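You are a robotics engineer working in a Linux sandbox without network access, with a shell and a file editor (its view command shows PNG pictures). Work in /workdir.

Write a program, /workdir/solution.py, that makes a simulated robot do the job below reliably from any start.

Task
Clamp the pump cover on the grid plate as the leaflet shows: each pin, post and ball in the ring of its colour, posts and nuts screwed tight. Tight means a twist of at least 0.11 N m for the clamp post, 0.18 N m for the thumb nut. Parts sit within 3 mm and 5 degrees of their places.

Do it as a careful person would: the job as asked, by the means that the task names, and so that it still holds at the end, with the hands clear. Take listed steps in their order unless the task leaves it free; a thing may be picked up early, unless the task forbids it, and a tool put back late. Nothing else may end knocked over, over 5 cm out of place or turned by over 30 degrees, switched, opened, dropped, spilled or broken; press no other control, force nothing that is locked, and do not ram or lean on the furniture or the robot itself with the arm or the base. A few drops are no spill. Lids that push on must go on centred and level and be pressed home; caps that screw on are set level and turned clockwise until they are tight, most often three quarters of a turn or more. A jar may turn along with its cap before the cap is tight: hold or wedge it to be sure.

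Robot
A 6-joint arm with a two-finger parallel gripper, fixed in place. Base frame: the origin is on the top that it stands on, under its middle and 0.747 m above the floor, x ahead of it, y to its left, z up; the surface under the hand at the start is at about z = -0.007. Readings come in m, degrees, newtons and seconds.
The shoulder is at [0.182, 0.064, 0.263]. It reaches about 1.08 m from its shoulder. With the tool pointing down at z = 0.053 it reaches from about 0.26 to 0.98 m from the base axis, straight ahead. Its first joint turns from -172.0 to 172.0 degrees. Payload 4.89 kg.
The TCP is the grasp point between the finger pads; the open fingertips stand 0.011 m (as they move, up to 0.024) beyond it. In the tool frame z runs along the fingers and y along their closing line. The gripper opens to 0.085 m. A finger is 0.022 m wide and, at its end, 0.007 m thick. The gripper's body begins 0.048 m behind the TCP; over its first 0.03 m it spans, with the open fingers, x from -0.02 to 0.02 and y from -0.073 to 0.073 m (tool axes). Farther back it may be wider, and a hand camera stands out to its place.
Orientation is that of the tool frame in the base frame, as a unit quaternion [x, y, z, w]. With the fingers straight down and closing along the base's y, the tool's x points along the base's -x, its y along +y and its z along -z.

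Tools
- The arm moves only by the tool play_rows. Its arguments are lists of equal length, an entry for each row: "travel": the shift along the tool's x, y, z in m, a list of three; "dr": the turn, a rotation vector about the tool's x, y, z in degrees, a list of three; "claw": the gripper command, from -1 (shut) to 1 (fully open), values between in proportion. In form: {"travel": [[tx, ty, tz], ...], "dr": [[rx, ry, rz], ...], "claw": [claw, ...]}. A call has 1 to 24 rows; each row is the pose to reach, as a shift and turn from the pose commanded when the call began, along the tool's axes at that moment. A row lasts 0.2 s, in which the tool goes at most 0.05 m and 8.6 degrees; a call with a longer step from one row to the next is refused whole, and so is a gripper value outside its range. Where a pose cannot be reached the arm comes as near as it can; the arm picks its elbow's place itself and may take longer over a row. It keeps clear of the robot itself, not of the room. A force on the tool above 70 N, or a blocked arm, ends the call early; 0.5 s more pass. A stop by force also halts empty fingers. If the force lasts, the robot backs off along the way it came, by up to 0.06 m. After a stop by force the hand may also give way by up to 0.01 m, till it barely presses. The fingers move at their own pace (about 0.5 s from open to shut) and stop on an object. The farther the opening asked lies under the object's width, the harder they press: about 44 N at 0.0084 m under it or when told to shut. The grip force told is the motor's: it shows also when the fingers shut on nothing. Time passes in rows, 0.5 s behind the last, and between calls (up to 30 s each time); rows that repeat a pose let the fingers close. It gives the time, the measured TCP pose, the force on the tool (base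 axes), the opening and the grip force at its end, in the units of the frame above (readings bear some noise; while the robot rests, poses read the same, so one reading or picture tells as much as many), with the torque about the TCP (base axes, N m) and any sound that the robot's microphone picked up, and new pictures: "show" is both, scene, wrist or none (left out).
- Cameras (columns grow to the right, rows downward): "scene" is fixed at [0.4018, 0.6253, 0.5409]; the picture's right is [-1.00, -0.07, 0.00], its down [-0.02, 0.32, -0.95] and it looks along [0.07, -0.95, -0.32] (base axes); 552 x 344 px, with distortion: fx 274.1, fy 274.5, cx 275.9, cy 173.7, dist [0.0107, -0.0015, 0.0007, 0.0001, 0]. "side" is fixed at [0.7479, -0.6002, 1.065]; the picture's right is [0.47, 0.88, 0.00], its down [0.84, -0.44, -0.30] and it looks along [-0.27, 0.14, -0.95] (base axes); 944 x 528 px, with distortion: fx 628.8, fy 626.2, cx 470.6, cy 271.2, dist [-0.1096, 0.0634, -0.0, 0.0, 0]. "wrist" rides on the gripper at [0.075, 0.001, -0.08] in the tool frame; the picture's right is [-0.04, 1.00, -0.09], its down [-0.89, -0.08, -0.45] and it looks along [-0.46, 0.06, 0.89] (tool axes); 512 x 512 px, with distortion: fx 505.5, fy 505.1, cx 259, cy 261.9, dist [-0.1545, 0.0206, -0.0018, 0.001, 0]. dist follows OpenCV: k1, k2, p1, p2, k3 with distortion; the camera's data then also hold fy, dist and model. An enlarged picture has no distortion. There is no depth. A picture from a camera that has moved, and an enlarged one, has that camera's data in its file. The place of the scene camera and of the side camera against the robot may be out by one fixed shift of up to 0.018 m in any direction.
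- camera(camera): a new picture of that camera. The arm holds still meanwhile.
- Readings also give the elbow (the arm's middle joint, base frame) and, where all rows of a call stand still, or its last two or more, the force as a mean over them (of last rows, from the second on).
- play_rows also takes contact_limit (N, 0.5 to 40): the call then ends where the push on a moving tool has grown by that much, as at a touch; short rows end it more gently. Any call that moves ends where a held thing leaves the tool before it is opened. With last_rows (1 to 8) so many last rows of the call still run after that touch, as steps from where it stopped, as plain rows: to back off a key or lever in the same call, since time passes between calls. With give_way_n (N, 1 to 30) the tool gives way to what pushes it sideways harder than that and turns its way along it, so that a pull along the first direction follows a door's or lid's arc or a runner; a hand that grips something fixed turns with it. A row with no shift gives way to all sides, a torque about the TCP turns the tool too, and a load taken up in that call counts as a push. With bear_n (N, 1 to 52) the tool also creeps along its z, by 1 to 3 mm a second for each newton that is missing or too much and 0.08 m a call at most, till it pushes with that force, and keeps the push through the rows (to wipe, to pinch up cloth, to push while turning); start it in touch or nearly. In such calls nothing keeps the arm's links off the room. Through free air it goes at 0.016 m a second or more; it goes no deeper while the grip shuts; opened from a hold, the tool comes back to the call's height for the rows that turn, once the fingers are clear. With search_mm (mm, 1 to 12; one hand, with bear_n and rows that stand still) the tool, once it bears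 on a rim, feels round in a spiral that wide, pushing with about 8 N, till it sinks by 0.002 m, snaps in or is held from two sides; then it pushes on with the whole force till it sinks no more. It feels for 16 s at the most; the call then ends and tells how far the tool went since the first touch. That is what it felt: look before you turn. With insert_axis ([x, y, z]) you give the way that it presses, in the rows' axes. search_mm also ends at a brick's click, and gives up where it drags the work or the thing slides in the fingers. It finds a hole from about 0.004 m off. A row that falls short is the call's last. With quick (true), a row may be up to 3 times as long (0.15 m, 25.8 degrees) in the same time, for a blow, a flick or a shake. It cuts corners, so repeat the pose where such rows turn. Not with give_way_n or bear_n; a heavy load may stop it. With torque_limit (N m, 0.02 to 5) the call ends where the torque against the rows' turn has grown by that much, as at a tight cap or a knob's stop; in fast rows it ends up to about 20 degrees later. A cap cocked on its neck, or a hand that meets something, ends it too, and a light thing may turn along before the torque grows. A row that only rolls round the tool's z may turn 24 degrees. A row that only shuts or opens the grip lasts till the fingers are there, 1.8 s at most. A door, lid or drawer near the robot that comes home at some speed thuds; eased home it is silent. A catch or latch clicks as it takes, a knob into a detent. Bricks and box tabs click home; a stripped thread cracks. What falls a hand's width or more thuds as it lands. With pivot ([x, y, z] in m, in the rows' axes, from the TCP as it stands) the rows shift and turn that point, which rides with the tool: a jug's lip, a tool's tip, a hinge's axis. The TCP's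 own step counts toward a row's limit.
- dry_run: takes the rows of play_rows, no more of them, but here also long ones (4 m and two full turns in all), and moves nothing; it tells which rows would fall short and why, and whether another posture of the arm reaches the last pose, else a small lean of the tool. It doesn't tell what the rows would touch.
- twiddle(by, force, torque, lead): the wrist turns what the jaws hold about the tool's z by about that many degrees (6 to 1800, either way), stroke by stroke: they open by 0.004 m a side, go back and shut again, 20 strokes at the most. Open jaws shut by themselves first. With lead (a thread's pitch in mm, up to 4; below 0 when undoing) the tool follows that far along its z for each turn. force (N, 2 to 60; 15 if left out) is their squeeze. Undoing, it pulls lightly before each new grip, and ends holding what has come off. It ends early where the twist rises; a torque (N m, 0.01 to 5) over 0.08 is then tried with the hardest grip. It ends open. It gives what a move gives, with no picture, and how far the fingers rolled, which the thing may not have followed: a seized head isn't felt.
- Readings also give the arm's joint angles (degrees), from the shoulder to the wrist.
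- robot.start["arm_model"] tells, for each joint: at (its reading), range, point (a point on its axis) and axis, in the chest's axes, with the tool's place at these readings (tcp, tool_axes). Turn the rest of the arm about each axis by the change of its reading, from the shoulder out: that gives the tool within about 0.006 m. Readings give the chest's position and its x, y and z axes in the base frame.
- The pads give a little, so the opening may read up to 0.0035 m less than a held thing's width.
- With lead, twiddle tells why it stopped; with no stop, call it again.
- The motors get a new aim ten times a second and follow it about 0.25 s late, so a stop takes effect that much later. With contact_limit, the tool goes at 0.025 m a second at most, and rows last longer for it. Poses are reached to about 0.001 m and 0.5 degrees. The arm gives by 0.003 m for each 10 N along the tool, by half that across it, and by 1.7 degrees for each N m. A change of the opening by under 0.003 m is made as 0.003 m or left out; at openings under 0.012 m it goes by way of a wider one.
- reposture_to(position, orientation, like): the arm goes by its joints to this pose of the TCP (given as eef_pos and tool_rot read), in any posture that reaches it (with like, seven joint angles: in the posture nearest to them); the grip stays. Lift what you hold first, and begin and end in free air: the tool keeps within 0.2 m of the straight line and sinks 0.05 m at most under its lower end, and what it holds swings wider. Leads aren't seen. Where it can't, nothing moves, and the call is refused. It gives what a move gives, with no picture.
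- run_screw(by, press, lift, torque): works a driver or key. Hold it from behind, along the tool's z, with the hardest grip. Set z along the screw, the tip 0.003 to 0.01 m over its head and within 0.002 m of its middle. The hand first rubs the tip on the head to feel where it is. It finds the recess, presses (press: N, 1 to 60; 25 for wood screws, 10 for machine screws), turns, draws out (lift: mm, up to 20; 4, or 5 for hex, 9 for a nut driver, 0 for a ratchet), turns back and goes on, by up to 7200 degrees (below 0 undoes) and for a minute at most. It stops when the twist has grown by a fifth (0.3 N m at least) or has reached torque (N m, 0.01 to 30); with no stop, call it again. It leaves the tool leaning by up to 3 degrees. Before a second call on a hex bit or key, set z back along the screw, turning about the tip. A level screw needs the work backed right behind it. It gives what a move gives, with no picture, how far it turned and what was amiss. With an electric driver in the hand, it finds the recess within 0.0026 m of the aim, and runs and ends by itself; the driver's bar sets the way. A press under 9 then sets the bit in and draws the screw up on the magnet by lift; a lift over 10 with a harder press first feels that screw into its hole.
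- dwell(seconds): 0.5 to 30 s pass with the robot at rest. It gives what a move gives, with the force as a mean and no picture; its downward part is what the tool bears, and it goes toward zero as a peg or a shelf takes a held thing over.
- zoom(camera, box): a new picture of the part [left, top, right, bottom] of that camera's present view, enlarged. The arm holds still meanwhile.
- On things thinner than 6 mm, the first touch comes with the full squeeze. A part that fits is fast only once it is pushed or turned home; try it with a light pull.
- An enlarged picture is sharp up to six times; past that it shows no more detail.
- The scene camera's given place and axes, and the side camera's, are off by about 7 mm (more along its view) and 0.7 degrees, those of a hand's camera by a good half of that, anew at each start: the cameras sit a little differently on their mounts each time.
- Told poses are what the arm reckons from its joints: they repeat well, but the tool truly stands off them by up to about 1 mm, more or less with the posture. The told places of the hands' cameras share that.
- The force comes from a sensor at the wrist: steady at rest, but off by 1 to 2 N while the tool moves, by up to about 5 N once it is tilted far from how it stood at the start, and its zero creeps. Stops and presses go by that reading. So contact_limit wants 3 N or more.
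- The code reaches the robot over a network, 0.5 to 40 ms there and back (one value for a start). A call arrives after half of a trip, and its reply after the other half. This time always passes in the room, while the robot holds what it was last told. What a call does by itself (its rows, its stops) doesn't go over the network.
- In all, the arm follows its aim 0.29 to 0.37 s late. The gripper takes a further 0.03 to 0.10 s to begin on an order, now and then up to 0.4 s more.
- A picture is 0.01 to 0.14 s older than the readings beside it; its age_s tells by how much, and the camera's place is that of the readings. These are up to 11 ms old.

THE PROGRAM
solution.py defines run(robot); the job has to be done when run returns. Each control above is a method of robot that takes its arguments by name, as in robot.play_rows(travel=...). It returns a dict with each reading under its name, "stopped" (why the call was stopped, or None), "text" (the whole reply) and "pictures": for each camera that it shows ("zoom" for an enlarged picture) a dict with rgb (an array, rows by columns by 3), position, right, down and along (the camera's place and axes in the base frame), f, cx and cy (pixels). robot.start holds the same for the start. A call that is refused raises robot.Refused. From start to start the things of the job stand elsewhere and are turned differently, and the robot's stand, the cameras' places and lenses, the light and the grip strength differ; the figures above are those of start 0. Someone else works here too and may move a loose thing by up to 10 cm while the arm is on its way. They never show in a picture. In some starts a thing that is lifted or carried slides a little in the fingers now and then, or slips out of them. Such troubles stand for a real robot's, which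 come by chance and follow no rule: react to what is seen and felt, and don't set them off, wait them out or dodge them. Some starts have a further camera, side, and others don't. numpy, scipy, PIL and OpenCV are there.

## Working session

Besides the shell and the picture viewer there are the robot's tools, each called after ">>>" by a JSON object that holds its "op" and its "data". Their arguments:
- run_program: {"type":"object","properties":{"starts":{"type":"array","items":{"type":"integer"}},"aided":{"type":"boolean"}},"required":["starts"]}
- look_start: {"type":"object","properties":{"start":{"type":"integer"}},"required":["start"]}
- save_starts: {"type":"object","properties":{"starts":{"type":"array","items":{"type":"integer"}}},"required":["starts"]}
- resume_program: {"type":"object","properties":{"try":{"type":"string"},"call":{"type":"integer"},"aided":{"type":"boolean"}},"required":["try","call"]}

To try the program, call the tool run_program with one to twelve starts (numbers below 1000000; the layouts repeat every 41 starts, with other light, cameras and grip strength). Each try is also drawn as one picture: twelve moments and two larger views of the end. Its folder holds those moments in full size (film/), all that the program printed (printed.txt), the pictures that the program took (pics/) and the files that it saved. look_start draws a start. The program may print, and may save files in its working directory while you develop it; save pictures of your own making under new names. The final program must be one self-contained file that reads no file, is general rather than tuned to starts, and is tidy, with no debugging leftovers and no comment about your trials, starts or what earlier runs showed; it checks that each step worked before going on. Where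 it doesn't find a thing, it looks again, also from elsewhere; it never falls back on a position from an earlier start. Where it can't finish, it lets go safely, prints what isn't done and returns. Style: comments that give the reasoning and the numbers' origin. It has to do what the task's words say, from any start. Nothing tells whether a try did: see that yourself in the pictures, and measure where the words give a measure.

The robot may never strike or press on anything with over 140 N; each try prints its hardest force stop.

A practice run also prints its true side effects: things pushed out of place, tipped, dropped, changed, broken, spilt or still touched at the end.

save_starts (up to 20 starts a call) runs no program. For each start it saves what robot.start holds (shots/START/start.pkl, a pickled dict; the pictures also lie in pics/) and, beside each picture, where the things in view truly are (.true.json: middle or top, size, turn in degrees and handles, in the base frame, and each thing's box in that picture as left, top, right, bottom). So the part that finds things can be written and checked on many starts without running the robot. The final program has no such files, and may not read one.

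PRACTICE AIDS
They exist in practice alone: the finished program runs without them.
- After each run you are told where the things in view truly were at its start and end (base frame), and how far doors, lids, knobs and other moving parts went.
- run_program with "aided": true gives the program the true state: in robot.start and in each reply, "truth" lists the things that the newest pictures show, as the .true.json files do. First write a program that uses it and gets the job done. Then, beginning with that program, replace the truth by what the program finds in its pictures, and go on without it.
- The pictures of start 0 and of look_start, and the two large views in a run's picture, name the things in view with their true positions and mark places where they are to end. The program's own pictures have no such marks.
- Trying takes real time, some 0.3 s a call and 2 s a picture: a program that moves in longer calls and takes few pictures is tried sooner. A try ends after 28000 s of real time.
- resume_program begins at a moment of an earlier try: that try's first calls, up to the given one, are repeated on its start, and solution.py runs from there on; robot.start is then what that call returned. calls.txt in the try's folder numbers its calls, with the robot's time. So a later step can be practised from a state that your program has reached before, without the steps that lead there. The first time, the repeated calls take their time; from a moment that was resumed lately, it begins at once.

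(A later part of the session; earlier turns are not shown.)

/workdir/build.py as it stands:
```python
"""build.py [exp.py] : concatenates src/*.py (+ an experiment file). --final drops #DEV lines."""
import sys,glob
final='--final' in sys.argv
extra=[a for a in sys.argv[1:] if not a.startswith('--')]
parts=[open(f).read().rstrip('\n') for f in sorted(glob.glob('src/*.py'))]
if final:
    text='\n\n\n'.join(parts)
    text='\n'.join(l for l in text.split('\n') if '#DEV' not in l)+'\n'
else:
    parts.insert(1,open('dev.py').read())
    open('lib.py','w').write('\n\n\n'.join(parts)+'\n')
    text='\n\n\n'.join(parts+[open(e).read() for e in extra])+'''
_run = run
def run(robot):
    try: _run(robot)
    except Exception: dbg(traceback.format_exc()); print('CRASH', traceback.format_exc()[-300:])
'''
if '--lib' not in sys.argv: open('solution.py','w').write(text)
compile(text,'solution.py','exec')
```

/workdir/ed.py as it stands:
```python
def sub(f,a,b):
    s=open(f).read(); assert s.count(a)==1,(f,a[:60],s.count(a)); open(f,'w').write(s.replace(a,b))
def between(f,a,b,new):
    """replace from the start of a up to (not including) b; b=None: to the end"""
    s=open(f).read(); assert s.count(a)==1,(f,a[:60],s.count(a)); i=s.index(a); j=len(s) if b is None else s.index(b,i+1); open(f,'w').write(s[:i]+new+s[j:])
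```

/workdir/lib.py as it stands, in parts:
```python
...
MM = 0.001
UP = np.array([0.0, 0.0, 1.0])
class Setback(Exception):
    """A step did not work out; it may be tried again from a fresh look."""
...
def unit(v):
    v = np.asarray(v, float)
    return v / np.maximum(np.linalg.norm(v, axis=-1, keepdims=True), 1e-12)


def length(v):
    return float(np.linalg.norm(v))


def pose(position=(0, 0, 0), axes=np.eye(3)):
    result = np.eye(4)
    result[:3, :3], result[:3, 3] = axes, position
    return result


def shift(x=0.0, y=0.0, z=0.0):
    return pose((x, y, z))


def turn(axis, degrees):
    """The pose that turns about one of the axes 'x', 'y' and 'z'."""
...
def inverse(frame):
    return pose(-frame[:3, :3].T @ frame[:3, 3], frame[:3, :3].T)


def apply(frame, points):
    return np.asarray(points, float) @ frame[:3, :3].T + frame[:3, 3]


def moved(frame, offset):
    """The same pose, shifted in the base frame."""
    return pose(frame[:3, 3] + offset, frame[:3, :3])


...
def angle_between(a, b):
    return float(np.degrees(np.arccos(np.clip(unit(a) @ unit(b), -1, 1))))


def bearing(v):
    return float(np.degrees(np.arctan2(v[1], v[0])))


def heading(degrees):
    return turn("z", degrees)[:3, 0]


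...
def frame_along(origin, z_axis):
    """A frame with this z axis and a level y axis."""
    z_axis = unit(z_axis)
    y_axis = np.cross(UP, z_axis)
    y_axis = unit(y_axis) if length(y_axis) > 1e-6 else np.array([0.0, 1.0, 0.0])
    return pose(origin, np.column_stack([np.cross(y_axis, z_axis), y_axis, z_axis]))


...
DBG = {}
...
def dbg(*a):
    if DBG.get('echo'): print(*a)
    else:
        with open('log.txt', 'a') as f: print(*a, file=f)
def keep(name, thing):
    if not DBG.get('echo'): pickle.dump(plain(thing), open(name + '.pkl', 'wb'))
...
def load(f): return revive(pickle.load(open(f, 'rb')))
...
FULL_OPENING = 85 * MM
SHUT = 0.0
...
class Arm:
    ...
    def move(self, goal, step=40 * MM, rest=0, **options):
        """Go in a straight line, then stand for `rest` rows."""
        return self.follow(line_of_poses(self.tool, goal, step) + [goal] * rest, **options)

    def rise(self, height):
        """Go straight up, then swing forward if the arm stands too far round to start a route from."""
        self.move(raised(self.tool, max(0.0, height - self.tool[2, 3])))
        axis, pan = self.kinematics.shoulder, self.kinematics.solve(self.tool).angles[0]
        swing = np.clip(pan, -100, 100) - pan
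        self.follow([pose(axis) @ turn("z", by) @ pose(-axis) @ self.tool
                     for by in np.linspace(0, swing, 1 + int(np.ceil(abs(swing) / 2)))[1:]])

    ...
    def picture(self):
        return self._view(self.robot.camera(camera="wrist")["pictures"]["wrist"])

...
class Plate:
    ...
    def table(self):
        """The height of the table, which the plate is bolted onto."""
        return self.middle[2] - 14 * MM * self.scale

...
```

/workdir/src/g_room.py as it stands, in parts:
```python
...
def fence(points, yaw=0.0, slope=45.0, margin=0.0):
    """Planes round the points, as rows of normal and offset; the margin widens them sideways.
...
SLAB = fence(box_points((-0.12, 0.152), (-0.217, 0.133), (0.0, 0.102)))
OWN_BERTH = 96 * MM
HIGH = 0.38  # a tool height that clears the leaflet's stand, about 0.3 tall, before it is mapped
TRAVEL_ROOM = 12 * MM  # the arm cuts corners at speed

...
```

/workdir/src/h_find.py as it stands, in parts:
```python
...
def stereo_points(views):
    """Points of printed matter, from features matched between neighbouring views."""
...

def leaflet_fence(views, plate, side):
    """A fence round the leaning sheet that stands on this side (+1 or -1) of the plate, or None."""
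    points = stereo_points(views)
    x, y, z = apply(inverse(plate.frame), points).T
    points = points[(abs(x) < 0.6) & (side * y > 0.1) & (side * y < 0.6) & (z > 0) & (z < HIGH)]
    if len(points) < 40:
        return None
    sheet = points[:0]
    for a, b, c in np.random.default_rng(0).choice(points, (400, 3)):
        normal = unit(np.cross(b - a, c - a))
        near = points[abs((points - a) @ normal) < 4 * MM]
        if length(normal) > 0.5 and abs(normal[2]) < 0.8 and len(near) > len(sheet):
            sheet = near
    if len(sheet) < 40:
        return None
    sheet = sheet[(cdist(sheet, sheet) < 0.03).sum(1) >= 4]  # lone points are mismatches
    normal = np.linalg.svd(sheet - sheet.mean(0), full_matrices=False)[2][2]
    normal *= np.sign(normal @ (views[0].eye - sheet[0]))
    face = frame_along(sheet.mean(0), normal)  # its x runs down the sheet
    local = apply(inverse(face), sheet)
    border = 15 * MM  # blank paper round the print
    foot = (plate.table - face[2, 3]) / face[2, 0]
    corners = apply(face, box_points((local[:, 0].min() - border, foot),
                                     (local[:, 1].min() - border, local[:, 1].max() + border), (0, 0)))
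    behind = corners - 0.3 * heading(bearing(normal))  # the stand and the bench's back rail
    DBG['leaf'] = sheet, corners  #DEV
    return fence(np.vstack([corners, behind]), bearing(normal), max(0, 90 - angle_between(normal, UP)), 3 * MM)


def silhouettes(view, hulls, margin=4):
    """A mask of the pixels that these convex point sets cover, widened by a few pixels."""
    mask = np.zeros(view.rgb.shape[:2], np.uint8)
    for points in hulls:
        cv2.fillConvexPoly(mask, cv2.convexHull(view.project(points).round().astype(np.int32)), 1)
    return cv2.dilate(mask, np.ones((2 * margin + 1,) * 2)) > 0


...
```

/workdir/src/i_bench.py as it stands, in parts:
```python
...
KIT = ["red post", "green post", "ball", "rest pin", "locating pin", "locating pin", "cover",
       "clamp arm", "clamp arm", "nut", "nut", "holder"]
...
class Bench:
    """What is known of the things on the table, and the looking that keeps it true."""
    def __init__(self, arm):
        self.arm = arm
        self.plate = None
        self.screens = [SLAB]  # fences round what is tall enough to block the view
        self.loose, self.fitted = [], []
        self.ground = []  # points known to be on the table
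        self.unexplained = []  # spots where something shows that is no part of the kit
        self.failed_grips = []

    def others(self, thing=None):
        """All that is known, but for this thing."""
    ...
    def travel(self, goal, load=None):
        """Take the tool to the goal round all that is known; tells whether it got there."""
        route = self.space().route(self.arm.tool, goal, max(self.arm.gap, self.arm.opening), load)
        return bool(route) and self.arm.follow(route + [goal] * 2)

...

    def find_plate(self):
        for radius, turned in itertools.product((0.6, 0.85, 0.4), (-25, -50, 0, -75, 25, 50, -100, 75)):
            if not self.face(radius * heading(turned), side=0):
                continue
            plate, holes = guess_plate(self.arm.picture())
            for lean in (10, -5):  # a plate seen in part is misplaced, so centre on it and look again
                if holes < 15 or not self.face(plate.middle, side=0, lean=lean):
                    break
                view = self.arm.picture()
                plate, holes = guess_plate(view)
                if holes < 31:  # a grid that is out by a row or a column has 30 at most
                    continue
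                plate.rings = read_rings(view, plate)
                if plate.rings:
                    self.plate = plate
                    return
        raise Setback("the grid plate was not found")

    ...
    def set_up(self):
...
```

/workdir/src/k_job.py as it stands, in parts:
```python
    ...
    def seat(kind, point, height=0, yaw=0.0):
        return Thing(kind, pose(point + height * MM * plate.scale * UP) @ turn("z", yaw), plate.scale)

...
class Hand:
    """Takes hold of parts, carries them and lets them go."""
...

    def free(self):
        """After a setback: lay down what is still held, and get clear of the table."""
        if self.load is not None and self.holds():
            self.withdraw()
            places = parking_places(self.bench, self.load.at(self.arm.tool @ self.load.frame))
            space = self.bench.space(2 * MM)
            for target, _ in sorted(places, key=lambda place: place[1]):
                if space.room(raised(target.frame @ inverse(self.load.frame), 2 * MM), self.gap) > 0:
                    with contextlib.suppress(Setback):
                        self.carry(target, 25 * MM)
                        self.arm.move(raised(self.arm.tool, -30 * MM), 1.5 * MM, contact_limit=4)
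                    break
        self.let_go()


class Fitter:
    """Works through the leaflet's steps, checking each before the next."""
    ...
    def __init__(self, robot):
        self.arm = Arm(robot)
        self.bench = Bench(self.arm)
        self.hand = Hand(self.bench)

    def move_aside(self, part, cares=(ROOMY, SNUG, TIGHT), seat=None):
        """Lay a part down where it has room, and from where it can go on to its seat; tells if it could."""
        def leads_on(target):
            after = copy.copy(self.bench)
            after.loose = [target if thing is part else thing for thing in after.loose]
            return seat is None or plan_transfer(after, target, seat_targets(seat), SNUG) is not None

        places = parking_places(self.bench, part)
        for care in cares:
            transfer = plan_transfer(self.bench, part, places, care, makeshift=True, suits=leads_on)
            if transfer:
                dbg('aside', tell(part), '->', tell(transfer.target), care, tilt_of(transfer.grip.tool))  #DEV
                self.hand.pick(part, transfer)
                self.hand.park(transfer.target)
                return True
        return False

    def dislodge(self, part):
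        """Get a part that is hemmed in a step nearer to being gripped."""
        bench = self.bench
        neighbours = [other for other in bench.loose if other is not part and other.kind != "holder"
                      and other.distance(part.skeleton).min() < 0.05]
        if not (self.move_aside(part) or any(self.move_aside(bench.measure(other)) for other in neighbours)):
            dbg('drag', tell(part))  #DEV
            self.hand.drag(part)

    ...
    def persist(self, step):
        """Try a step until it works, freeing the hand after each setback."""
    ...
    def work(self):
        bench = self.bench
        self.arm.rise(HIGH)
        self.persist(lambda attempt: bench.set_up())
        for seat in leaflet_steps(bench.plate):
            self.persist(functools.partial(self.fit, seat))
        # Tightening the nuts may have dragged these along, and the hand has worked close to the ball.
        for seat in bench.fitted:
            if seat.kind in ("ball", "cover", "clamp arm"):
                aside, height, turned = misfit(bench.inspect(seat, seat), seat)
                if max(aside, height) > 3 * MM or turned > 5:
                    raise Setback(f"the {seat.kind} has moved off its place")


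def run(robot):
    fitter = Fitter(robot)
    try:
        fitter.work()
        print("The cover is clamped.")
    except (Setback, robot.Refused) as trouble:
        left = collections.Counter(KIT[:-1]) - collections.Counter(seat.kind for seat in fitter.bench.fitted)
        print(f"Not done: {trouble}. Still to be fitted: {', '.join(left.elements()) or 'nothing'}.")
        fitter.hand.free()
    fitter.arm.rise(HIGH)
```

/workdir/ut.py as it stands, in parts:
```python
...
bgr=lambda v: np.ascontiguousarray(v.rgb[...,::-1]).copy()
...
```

View /workdir/view/a.png

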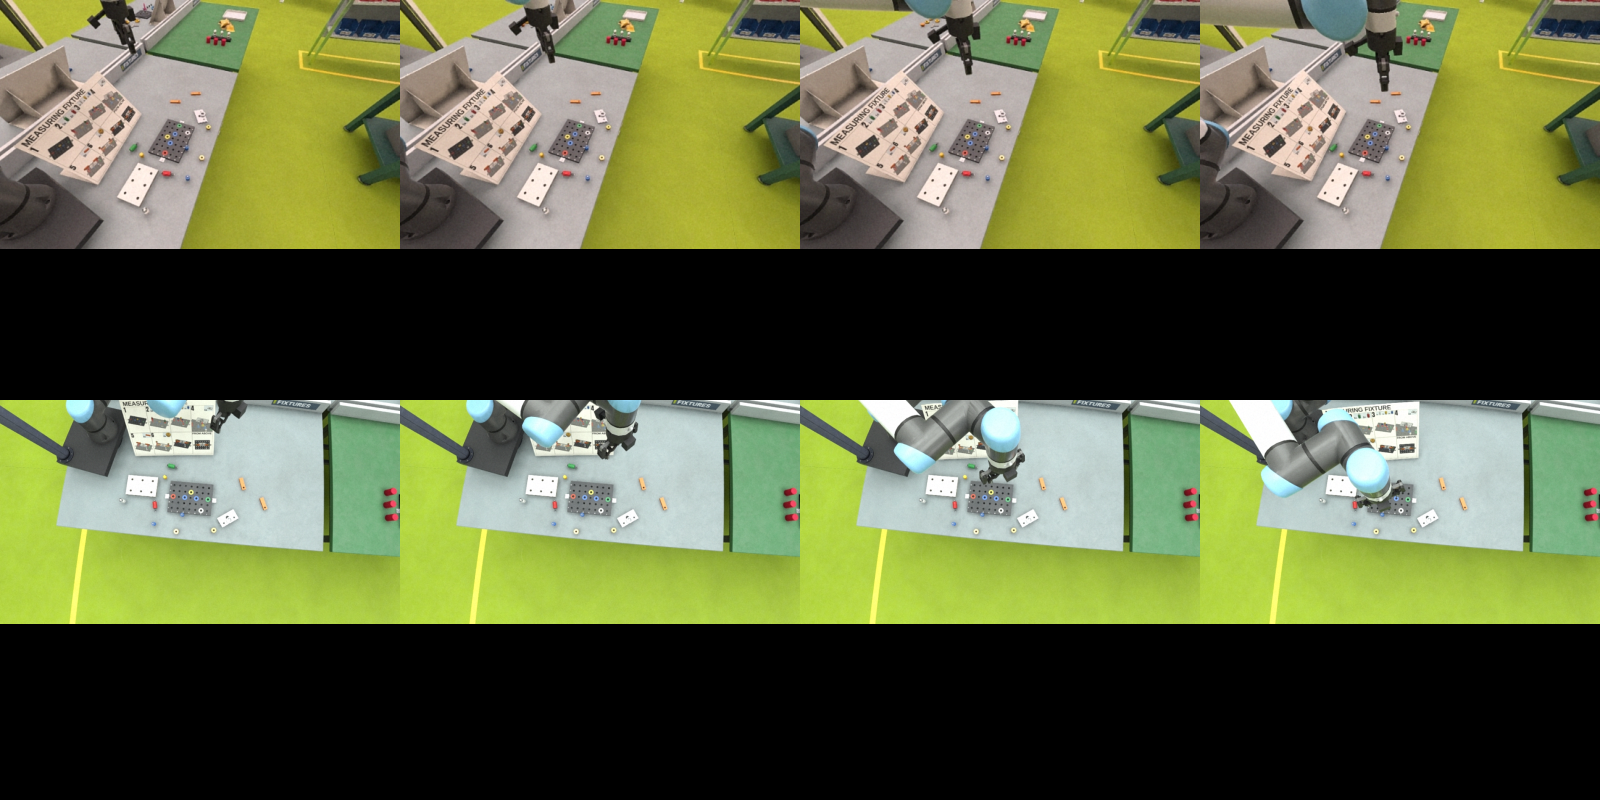

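```bash
cd /workdir; export OMP_NUM_THREADS=1 OPENBLAS_NUM_THREADS=1; cp -r src old/src_031; python3 - <<'E'
from ed import *
between('src/h_find.py','def leaflet_fence','def silhouettes','''# The leaflet on its stand: the ends of its top edge (the one nearer the base first), the way
# down its face, and a fence round it.
Sheet = collections.namedtuple("Sheet", "near far down fence")


def find_sheet(views, table, likely):
    """The leaning sheet among the points that `likely` picks, or None."""
    points = stereo_points(views)
    points = points[likely(points) & (points[:, 2] > table + 14 * MM) & (points[:, 2] < HIGH)]
    if len(points) < 40:
        return None
    sheet = points[:0]
    for a, b, c in np.random.default_rng(0).choice(points, (400, 3)):
        normal = unit(np.cross(b - a, c - a))
        near = points[abs((points - a) @ normal) < 4 * MM]
        if length(normal) > 0.5 and abs(normal[2]) < 0.8 and len(near) > len(sheet):
            sheet = near
    sheet = sheet[(cdist(sheet, sheet) < 0.03).sum(1) >= 4]  # lone points are mismatches
    if len(sheet) < 35:
        return None
    normal = np.linalg.svd(sheet - sheet.mean(0), full_matrices=False)[2][2]
    normal *= np.sign(normal @ (views[0].eye - sheet[0]))
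    face = frame_along(sheet.mean(0), normal)  # its x runs down the sheet
    local = apply(inverse(face), sheet)
    border = 15 * MM  # blank paper round the print
    foot = (table - face[2, 3]) / face[2, 0]
    corners = apply(face, [(x, y, 0) for x in (local[:, 0].min() - border, foot)
                           for y in (local[:, 1].min() - border, local[:, 1].max() + border)])
    behind = corners - 0.3 * heading(bearing(normal))  # the stand and the bench's back rail
    planes = fence(np.vstack([corners, behind]), bearing(normal), max(0, 90 - angle_between(normal, UP)), 3 * MM)
    DBG['leaf'] = sheet, corners; dbg('sheet', len(sheet), corners[:2].round(3).tolist(), normal)  #DEV
    return Sheet(*sorted(corners[:2], key=length), face[:3, 0], planes)


def leaflet_fence(views, plate, side):
    """A fence round the leaflet if it stands on this side (+1 or -1) of the plate, or None."""
    def beside_plate(points):
        x, y, _ = apply(inverse(plate.frame), points).T
        return (abs(x) < 0.6) & (side * y > 0.1) & (side * y < 0.6)

    sheet = find_sheet(views, plate.table, beside_plate)
    return sheet.fence if sheet else None


''')
sub('src/i_bench.py','''    def find_plate(self):''','''    def leaflet_by_shoulder(self):
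        """The leaflet, if it stands ahead of the robot's column; sought with the shoulder turned out of its way."""
        arm, views = self.arm, []
        arm.gap = FULL_OPENING
        plane = pose(arm.kinematics.shoulder * (1, 1, 0)) @ turn("z", -10) @ shift(y=arm.kinematics.side_step)
        for reach in np.arange(0.65, 0.29, -0.07):
            if self.travel(plane @ shift(reach, 0, HIGH + 0.08) @ turn("z", 160) @ turn("y", 180)):
                views.append(arm.picture())
        keep(f"scout{int(arm.reading['time_s'])}", views)  #DEV
        sheet = find_sheet(views, 0.0, lambda points: (points[:, 0] > 0.1) & (abs(points[:, 1]) < 0.35))
        return sheet if sheet and sheet.near[2] > 0.2 else None  # the shoulder passes over what is lower

    def find_plate(self):''')
sub('src/g_room.py','''OWN_BERTH = 96 * MM
''','''OWN_BERTH = 96 * MM
SHOULDER_SWEEP = 0.225  # how far the shoulder's housing swings out from the column's axis
''')
sub('src/k_job.py','''    def free(self):''','''    def slide(self, sheet, way):
        """Pinch the leaflet's stand by its top edge and slide it this way; returns how far it went."""
        arm = self.arm
        along = unit(sheet.far - sheet.near)
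        tool = pose((sheet.near + sheet.far) / 2, np.column_stack([along, np.cross(sheet.down, along), sheet.down]))
        arm.gap = self.gap = 45 * MM
        if not (self.bench.travel(tool @ shift(z=-0.16)) and arm.move(tool, 5 * MM, contact_limit=5)):
            raise Setback("the leaflet's edge could not be reached")
        arm.set_gap(SHUT)
        dbg('leaflet gripped', arm.opening, arm.force)  #DEV
        if arm.opening > 1 * MM:
            arm.move(moved(tool, way), 5 * MM, contact_limit=20)
        arm.set_gap(self.gap)
        went = (arm.tool - tool)[:3, 3]
        arm.move(arm.tool @ shift(z=-0.16), 15 * MM)
        return went

    def free(self):''')
sub('src/k_job.py','''        self.hand = Hand(self.bench)

''','''        self.hand = Hand(self.bench)
        self.leaflet_shift = np.zeros(3)

    def clear_shoulder(self):
        """Slide the leaflet along its length if the shoulder would shove it on the way to the work."""
        for _ in range(3):
            sheet = self.bench.leaflet_by_shoulder()
            corner = (sheet.near - self.arm.kinematics.shoulder) * (1, 1, 0) if sheet else None
            dbg('shoulder', corner is not None and length(corner))  #DEV
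            if sheet is None or length(corner) > SHOULDER_SWEEP:
                return
            ways = np.arange(0, 0.5, 5 * MM)[:, None] * unit(sheet.far - sheet.near)
            way = next(way for way in ways if length(corner + way) > SHOULDER_SWEEP + 25 * MM)
            self.leaflet_shift += self.hand.slide(sheet, way)
        raise Setback("the leaflet stays in the shoulder's way")

    def return_leaflet(self):
        """Slide the leaflet back to where it stood."""
        for _ in range(3):
            if length(self.leaflet_shift) < 10 * MM:
                return
            sheet = self.bench.leaflet_by_shoulder()
            if sheet:
                self.leaflet_shift += self.hand.slide(sheet, -self.leaflet_shift * (1, 1, 0))
        raise Setback("the leaflet could not be put back")

''')
E
cat > exp10.py <<'E'
def run(robot):
    F = Fitter(robot); F.arm.rise(HIGH)
    def where(tag):
        for c in robot.start['pictures']:
            r = robot.camera(camera=c); cv2.imwrite(f'{tag}_{c}.png', r['pictures'][c]['rgb'][..., ::-1])
            t = [(np.round(t['centre'], 3).tolist(), t['yaw'], t['tilt']) for t in r.get('truth', []) if t['name'] == 'fixture leaflet']
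            if t: dbg('TRUTH', tag, t[0])
    sg = F.arm.set_gap
    def set_gap(g):
        sg(g)
        if g == SHUT: where(f"g{int(F.arm.reading['time_s'])}")
    F.arm.set_gap = set_gap
    where('a'); F.clear_shoulder(); where('b'); F.return_leaflet(); where('c')
E
python3 build.py exp10.py
```

```text
(no output)
```

>>> {"op": "run_program", "data": {"starts": [25,27], "aided": true}}

```text
start 25: the program ran to its end; ended at 103 s after 89 calls; force stops 0; side effects: none; picture: runs/034_start25/film.png
truly, at the start (base frame, m): locating pin middle [0.553, -0.289, 0.012], turned 42.0 degrees; locating pin middle [0.431, -0.37, 0.012], turned 134.0 degrees; rest pin middle [0.413, -0.128, 0.007], turned 83.0 degrees; tooling ball middle [0.244, -0.304, 0.021], turned -38.0 degrees; pump cover middle [0.775, -0.243, 0.004], turned 45.0 degrees; clamp arm middle [0.803, -0.05, -0.005], turned 120.0 degrees; clamp arm middle [0.932, -0.121, -0.005], turned 123.0 degrees; clamp post middle [0.406, -0.283, 0.001], turned -67.0 degrees; thumb nut middle [0.547, -0.376, 0.0], turned 164.0 degrees; clamp post middle [0.43, -0.06, 0.001], turned 1.0 degrees; thumb nut middle [0.723, -0.319, 0.0], turned -61.0 degrees; fixture leaflet middle [0.392, 0.095, 0.122], turned 16.0 degrees; cylinder leaflet middle [0.428, 0.563, 0.122], turned -170.0 degrees
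truly, at the end (base frame, m): locating pin middle [0.553, -0.289, 0.012], turned 42.0 degrees; locating pin middle [0.431, -0.37, 0.012], turned 134.0 degrees; rest pin middle [0.413, -0.128, 0.007], turned 83.0 degrees; tooling ball middle [0.244, -0.304, 0.021], turned -38.0 degrees; pump cover middle [0.775, -0.243, 0.004], turned 45.0 degrees; clamp arm middle [0.803, -0.05, -0.005], turned 120.0 degrees; clamp arm middle [0.932, -0.121, -0.005], turned 123.0 degrees; clamp post middle [0.406, -0.283, 0.001], turned -67.0 degrees; thumb nut middle [0.547, -0.376, 0.0], turned 164.0 degrees; clamp post middle [0.43, -0.06, 0.001], turned 1.0 degrees; thumb nut middle [0.723, -0.319, 0.0], turned -61.0 degrees; fixture leaflet middle [0.394, 0.092, 0.122], turned 16.0 degrees

start 27: the program ran to its end; ended at 92 s after 85 calls; force stops 0; side effects: none; picture: runs/034_start27/film.png
truly, at the start (base frame, m): locating pin middle [0.398, -0.121, 0.018], turned 38.0 degrees; locating pin middle [0.477, -0.121, 0.018], turned -4.0 degrees; rest pin middle [0.374, -0.408, 0.013], turned -142.0 degrees; tooling ball middle [0.536, -0.172, 0.028], turned -117.0 degrees; pump cover middle [0.708, -0.423, 0.011], turned 109.0 degrees; clamp arm middle [0.824, -0.043, 0.002], turned 93.0 degrees; clamp arm middle [0.881, -0.155, 0.002], turned 77.0 degrees; clamp post middle [0.466, -0.426, 0.008], turned -82.0 degrees; thumb nut middle [0.803, -0.378, 0.006], turned -143.0 degrees; clamp post middle [0.62, -0.184, 0.008], turned 148.0 degrees; thumb nut middle [0.787, -0.294, 0.006], turned -176.0 degrees; fixture leaflet middle [0.455, 0.033, 0.125], turned 6.0 degrees; cylinder leaflet middle [0.529, 0.528, 0.125], turned 178.0 degrees
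truly, at the end (base frame, m): locating pin middle [0.398, -0.121, 0.018], turned 38.0 degrees; locating pin middle [0.477, -0.121, 0.018], turned -4.0 degrees; rest pin middle [0.374, -0.408, 0.013], turned -142.0 degrees; tooling ball middle [0.536, -0.172, 0.028], turned -117.0 degrees; pump cover middle [0.708, -0.423, 0.011], turned 109.0 degrees; clamp arm middle [0.824, -0.043, 0.002], turned 93.0 degrees; clamp arm middle [0.881, -0.155, 0.002], turned 77.0 degrees; clamp post middle [0.466, -0.426, 0.008], turned -82.0 degrees; thumb nut middle [0.803, -0.378, 0.006], turned -143.0 degrees; clamp post middle [0.62, -0.184, 0.008], turned 148.0 degrees; thumb nut middle [0.787, -0.294, 0.006], turned -176.0 degrees; fixture leaflet middle [0.455, 0.031, 0.125], turned 7.0 degrees
```

```bash
cd /workdir; for d in runs/033_*; do uniq $d/log.txt | cut -c1-200; done; python3 - <<'E'
from ut import *
d='runs/033_start25/'
V=load(sorted(glob.glob(d+'scout*.pkl'))[0])
sheet([bgr(v) for v in V]+[cv2.imread(f) for f in sorted(glob.glob(d+'g*_*.png'))[:3:2]],4,400)
E
```

```text
uniq: 'runs/033_*/log.txt': No such file or directory
Traceback (most recent call last):
  File "<stdin>", line 3, in <module>
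IndexError: list index out of range
```

View /workdir/view/a.png

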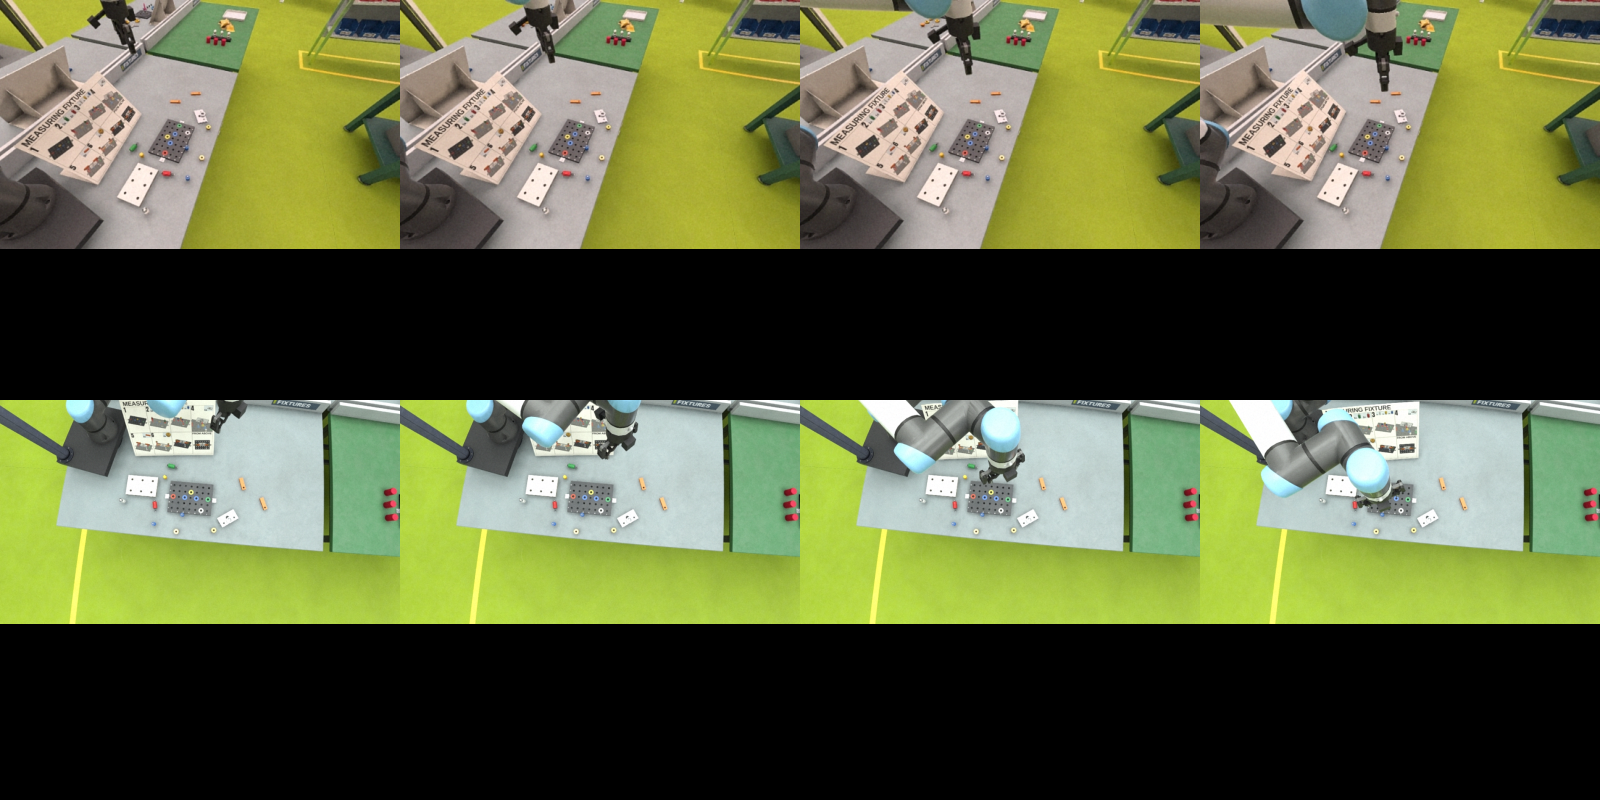

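```bash
cd /workdir; for d in runs/034_*; do uniq $d/log.txt | cut -c1-200; done; python3 - <<'E'
from ut import *
d='runs/034_start25/'
V=load(sorted(glob.glob(d+'scout*.pkl'))[0])
sheet([bgr(v) for v in V]+[cv2.imread(f) for f in sorted(glob.glob(d+'g*_*.png'))[:3:2]],4,330)
E
```

```text
TRUTH a ([0.392, 0.095, 0.122], 16.0, 0)
sheet 2118 [[0.163, 0.088, 0.266], [0.593, 0.211, 0.266]] [ 0.2359 -0.8296  0.5061]
shoulder 0.135602300968562
    [30s] {'contact_limit': 5} [372.1 171.4 302.9] F [-0.7, 0.0, 0.3] op 0.0451 
    [33s] {'contact_limit': 5} [378.  150.2 265.3] F [-0.7, -0.1, 0.5] op 0.0451 
TRUTH g34 ([0.393, 0.092, 0.123], 16.0, 1)
leaflet gripped 0.0029 [-1.    0.2   0.72]
    [40s] {'contact_limit': 20} [493.2 182.7 265.8] F [-0.6, -0.1, 0.0] op 0.0029 
    [41s] {'contact_limit': 20} [498.  184.1 266.1] F [-0.8, -0.7, 0.3] op 0.0029 
sheet 2132 [[0.27, 0.118, 0.267], [0.71, 0.244, 0.267]] [ 0.2364 -0.8294  0.5061]
shoulder 0.24114596654299836
TRUTH b ([0.512, 0.128, 0.122], 16.0, 0)
sheet 2156 [[0.286, 0.124, 0.268], [0.707, 0.243, 0.268]] [ 0.2352 -0.8302  0.5055]
    [88s] {'contact_limit': 5} [489.7 204.  305.4] F [-0.5, -0.8, 0.8] op 0.0448 
    [90s] {'contact_limit': 5} [496.6 182.2 267.5] F [-0.2, 0.1, 0.7] op 0.0448 
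TRUTH g91 ([0.513, 0.125, 0.123], 16.0, 1)
leaflet gripped 0.0029 [-0.63  0.05  0.43]
    [98s] {'contact_limit': 20} [381.5 150.9 267.4] F [-0.4, -0.5, 0.7] op 0.0029 
    [98s] {'contact_limit': 20} [376.4 148.8 267.4] F [0.0, -0.6, 0.3] op 0.0029 
TRUTH c ([0.394, 0.092, 0.122], 16.0, 0)
sheet 1248 [[0.232, 0.067, 0.269], [0.664, 0.116, 0.269]] [ 0.0973 -0.8619  0.4977]
shoulder 0.18443928075720972
    [30s] {'contact_limit': 5} [445.1 112.6 307.4] F [0.3, 0.4, 0.4] op 0.0452 
    [32s] {'contact_limit': 5} [447.5  91.3 269.4] F [0.3, 0.4, 0.9] op 0.0452 
TRUTH g33 ([0.455, 0.031, 0.126], 7.0, 1)
leaflet gripped 0.0029 [0.26 0.54 0.57]
    [37s] {'contact_limit': 20} [517.7  99.1 269.6] F [-0.4, 0.7, 0.6] op 0.0029 
sheet 1237 [[0.306, 0.075, 0.269], [0.735, 0.123, 0.269]] [ 0.0974 -0.861   0.4991]
shoulder 0.25755603279830486
TRUTH b ([0.525, 0.04, 0.125], 6.0, 0)
sheet 1305 [[0.304, 0.075, 0.27], [0.724, 0.122, 0.27]] [ 0.0976 -0.8617  0.4979]
    [80s] {'contact_limit': 5} [512.1 119.7 308.1] F [0.1, 0.5, 0.7] op 0.0448 
    [82s] {'contact_limit': 5} [515.2  98.4 270. ] F [0.2, 0.4, 0.7] op 0.0448 
TRUTH g83 ([0.525, 0.038, 0.126], 6.0, 1)
leaflet gripped 0.0029 [0.08 0.3  0.61]
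    [88s] {'contact_limit': 20} [444.2  89.9 269.4] F [0.3, 0.5, 0.3] op 0.0029 
TRUTH c ([0.455, 0.031, 0.125], 7.0, 0)
```

View /workdir/view/a.png

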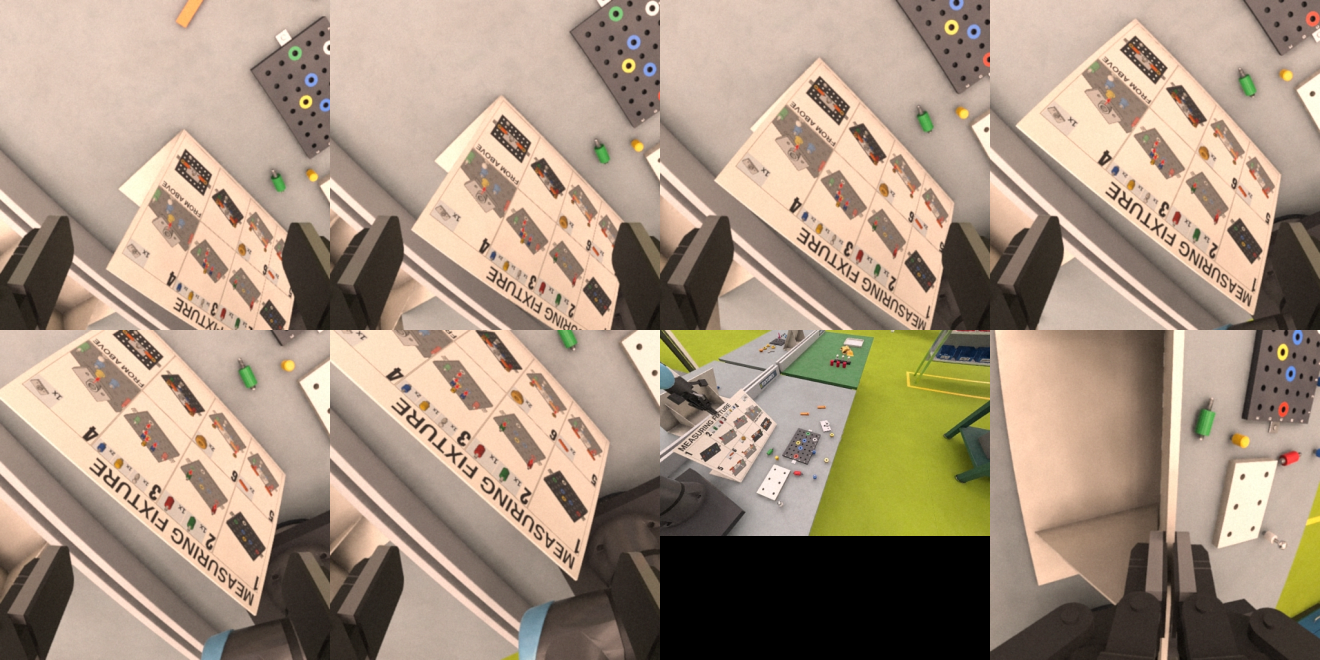

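```bash
cd /workdir; export OMP_NUM_THREADS=1 OPENBLAS_NUM_THREADS=1; python3 - <<'E'
from ed import *
between('src/k_job.py','    def slide(self','    def free(self):','''    def slide_leaflet(self, sheet, way):
        """Pinch the leaflet's board by its top edge, and slide its stand this way over the table."""
        arm = self.arm
        along = unit(sheet.far - sheet.near)
        axes = np.column_stack([along, np.cross(sheet.down, along), sheet.down])
        tool = pose((sheet.near + sheet.far) / 2 + BORDER * sheet.down, axes)
        arm.gap = self.gap = 45 * MM  # ample, as the camera may not be calibrated yet
        if not (self.bench.travel(tool @ shift(z=-0.16)) and arm.move(tool, 8 * MM, contact_limit=5)):
            raise Setback("the leaflet's edge could not be reached")
        arm.set_gap(SHUT)
        slid = arm.opening > 1 * MM and arm.move(moved(tool, way), 8 * MM, contact_limit=10)
        self.bench.leaflet_shift += (arm.tool - tool)[:3, 3] * (1, 1, 0)
        arm.set_gap(self.gap)
        arm.move(arm.tool @ shift(z=-0.16), 15 * MM)
        if not slid:
            raise Setback("the leaflet did not come along")

''')
between('src/k_job.py','        self.leaflet_shift = np.zeros(3)','    def move_aside','''
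    def clear_shoulder(self):
        """Slide the leaflet along its length if the shoulder would shove it on the way to the work."""
        sheet, column = self.bench.leaflet_by_shoulder(), self.arm.kinematics.shoulder
        if sheet and length((sheet.near - column)[:2]) < SHOULDER_SWEEP:
            ways = np.arange(0, 0.5, 5 * MM)[:, None] * unit(sheet.far - sheet.near)
            way = next(way for way in ways if length((sheet.near + way - column)[:2]) > SHOULDER_SWEEP + 20 * MM)
            dbg('leaflet aside', way)  #DEV
            self.hand.slide_leaflet(sheet, way)

    def return_leaflet(self):
        """Slide the leaflet back to where it stood."""
        if length(self.bench.leaflet_shift) > 10 * MM:
            sheet = self.bench.leaflet_by_shoulder()
            if sheet is None:
                raise Setback("the leaflet, which has to be put back, was not found")
            self.hand.slide_leaflet(sheet, -self.bench.leaflet_shift)

''')
sub('src/i_bench.py','''        self.failed_grips = []
''','''        self.failed_grips = []
        self.leaflet_shift = np.zeros(3)  # how far the hand has slid it from its place
''')
sub('src/h_find.py','''    border = 15 * MM  # blank paper round the print
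''','')
s=open('src/h_find.py').read().replace('- border','- BORDER').replace('+ border','+ BORDER').replace('''"near far down fence")
''','''"near far down fence")
BORDER = 15 * MM  # allowed for blank paper round the print
'''); open('src/h_find.py','w').write(s)
sub('src/k_job.py','''        self.persist(lambda attempt: bench.set_up())
''','''        self.persist(lambda attempt: self.clear_shoulder())
        self.persist(lambda attempt: bench.set_up())
''')
between('src/k_job.py','''

def run(robot):''',None,'''        print("The cover is clamped.")

    def tidy_up(self):
        self.persist(lambda attempt: self.return_leaflet())
        self.arm.rise(HIGH)


def run(robot):
    fitter = Fitter(robot)
    for stage in (fitter.work, fitter.tidy_up):
        try:
            stage()
        except (Setback, robot.Refused) as trouble:
            left = collections.Counter(KIT[:-1]) - collections.Counter(seat.kind for seat in fitter.bench.fitted)
            print(f"Not done: {trouble}. Still to be fitted: {', '.join(left.elements()) or 'nothing'}.")
            fitter.hand.free()
''')
E
python3 build.py
tail -3 runs/031_start22/log.txt | cut -c1-200; grep "inspect.*ball" runs/031_*/log.txt runs/030_*/log.txt | sed 's/.*start\([0-9]*\).*sup=\([0-9.]*\).*/\1:\2/' | tr '\n' ' '; echo; grep -n -B8 -A8 "70 N\|force on the tool" runs/031_start24/log.txt | cut -c1-220 | head -40; ls runs/031_start22/*seat.jpg | tail -1
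```

```text
 tightened 2.792412962954856 0.31 83.1 46.9
inspect #56 nut o=[ 575.2 -250.6   53.5] tilt=0.0 yaw=-0.0 sup=0.78 [ 0.0898 -0.3843  0.4851] 0.0
inspect #57 ball o=[ 732.5 -276.7   10.5] tilt=0.0 yaw=0.0 sup=0.51 [0.2604 0.2651 0.8928] 0.0
20:0.81 20:0.84 21:0.87 21:0.87 22:0.63 22:0.51 23:0.85 23:0.86 24:0.83 24:0.83 25:0.77 25:0.70 26:0.85 26:0.86 27:0.90 27:0.88 28:0.82 28:0.82 48:0.83 48:0.86 13:0.78 13:0.81 48:0.83 48:0.77 50:0.88 50:0.87 55:0.84 55:0.85 60:0.81 60:0.81 82:0.85 82:0.84 
61-inspect #10 red post o=[ 408.3 -406.4   10.8] tilt=0.0 yaw=0.0 sup=0.80 [0.0291 0.0888 0.0539] 0.0
62-=== ball attempt 0 at 522s, real 365s
63-measured #11 ball o=[ 173.4 -219.8    9. ] tilt=0.1 yaw=0.0 sup=0.91 [-0.4672 -0.7006 -1.5653]
64-fetch #11 ball o=[ 173.4 -219.8    9. ] tilt=0.0 yaw=163.5 sup=0.00 gap 0.012 tilt 14.999999993852146 cost 3.750000003121042
65- hover #12 ball o=[ 173.2 -219.8    9. ] tilt=0.0 yaw=163.5 sup=0.85 [-0.2073 -0.0624  0.    ]
66-    [541s] {'contact_limit': 5} [ 176.3 -223.8   45.7] F [-0.2, 0.2, 0.8] op 0.0293 
67-    [543s] {'contact_limit': 5} [ 175.4 -223.1   41. ] F [0.0, 0.0, 1.8] op 0.0293 
68- lowered [-0.9993  0.1128 -0.1527]
69:    [544s] {} [ 175.8 -223.1   41. ] F [0.2, 0.72, 4.55] op 0.0172 stops so far: 1, the hardest at 70 N | stopped in row 2: the force on the tool passed its limit at 70 N (the readings are from after the stop)
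70- gripped 0.0172 0.01736920491158239 59.8
71:    [545s] {'contact_limit': 20} [ 175.8 -222.9   51.2] F [-0.4, 0.1, -0.5] op 0.0175 stops so far: 1, the hardest at 70 N
72:    [551s] {} [ 431.7 -418.1  139.2] F [0.0, -0.4, -0.4] op 0.0172 stops so far: 1, the hardest at 70 N
73:    [554s] {} [ 530.6 -493.8   67.5] F [0.06, -1.05, -0.65] op 0.0172 stops so far: 1, the hardest at 70 N
74- in hand [0.2283 0.02   0.1614] [-0.002   1.4345 -0.0002] 0.7294117647058823
75:    [555s] {} [ 531.3 -494.    60.1] F [-0.5, -1.1, -0.9] op 0.0172 stops so far: 1, the hardest at 70 N
76:    [557s] {} [ 530.4 -493.3   55.7] F [-0.1, -1.4, -1.1] op 0.0172 stops so far: 1, the hardest at 70 N
77- over [-0.3656  0.5675 12.6779]
78:    [560s] {'contact_limit': 4} [ 530.8 -493.7   43.3] F [-0.2, -0.7, 0.1] op 0.0172 stops so far: 1, the hardest at 70 N | stopped in row 15: CONTACT
79- touched [0.0344 0.1675 0.2779]
80:    [562s] {'contact_limit': 20} [ 531.  -494.1   43.3] F [-1.6, 2.1, 13.1] op 0.0172 stops so far: 1, the hardest at 70 N
81- pressed [ 0.2899 -0.2797  0.2862]
82:    [563s] {} [ 531.  -494.2   43.3] F [-1.51, 1.94, 13.1] op 0.0172 stops so far: 1, the hardest at 70 N
83- push [  1.0304  -2.4696 -13.9035]
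84:    [565s] {} [ 530.9 -494.2   43.3] F [0.88, -0.97, 5.89] op 0.0172 stops so far: 1, the hardest at 70 N
85- push [ 2.3222 -0.2757 -6.163 ]
86:    [566s] {} [ 530.5 -493.6   43.3] F [1.99, -1.99, 1.62] op 0.0172 stops so far: 1, the hardest at 70 N
87- push [ 2.5921  0.4111 -1.6952]
88:    [567s] {} [ 529.8 -493.    42.3] F [0.96, -1.25, 0.49] op 0.0296 stops so far: 1, the hardest at 70 N
89:    [569s] {} [ 529.7 -492.7   97.7] F [0.0, -1.7, -0.9] op 0.0296 stops so far: 1, the hardest at 70 N
90:    [572s] {} [ 517.9 -489.9  140.6] F [-0.55, -0.39, 0.02] op 0.085 stops so far: 1, the hardest at 70 N
91:    [575s] {} [ 460.9 -474.1  141. ] F [0.63, -1.18, -0.78] op 0.085 stops so far: 1, the hardest at 70 N
92-inspect #14 ball o=[ 534.5 -494.8   11. ] tilt=0.0 yaw=0.0 sup=0.83 [-0.102   0.1348  0.2306] 0.0
93-=== rest pin attempt 0 at 575s, real 395s
94:    [579s] {} [ 178.8 -480.5  125.5] F [-0.57, -0.17, 0.15] op 0.085 stops so far: 1, the hardest at 70 N
95:    [583s] {} [ 194.7 -484.3  126. ] F [-0.58, 0.4, -0.06] op 0.085 stops so far: 1, the hardest at 70 N
96-measured #15 rest pin o=[ 195.1 -486.2    8.2] tilt=0.1 yaw=0.0 sup=0.94 [-0.2965 -0.217  -0.6592]
97-fetch #15 rest pin o=[ 195.1 -486.2    8.2] tilt=0.0 yaw=-75.0 sup=0.00 gap 0.012 tilt 0.0 cost 4.372176313864106e-18
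98:    [587s] {} [ 195.5 -486.2   60.3] F [-0.49, -0.16, 0.1] op 0.0293 stops so far: 1, the hardest at 70 N
99- hover #16 rest pin o=[ 195.3 -486.     8.2] tilt=0.0 yaw=-75.0 sup=0.91 [ 0.1995  0.1706 -0.    ]
100:    [588s] {} [ 195.4 -485.8   58. ] F [-0.4, -0.4, 0.5] op 0.0293 stops so far: 1, the hardest at 70 N
runs/031_start22/o057_seat.jpg
```

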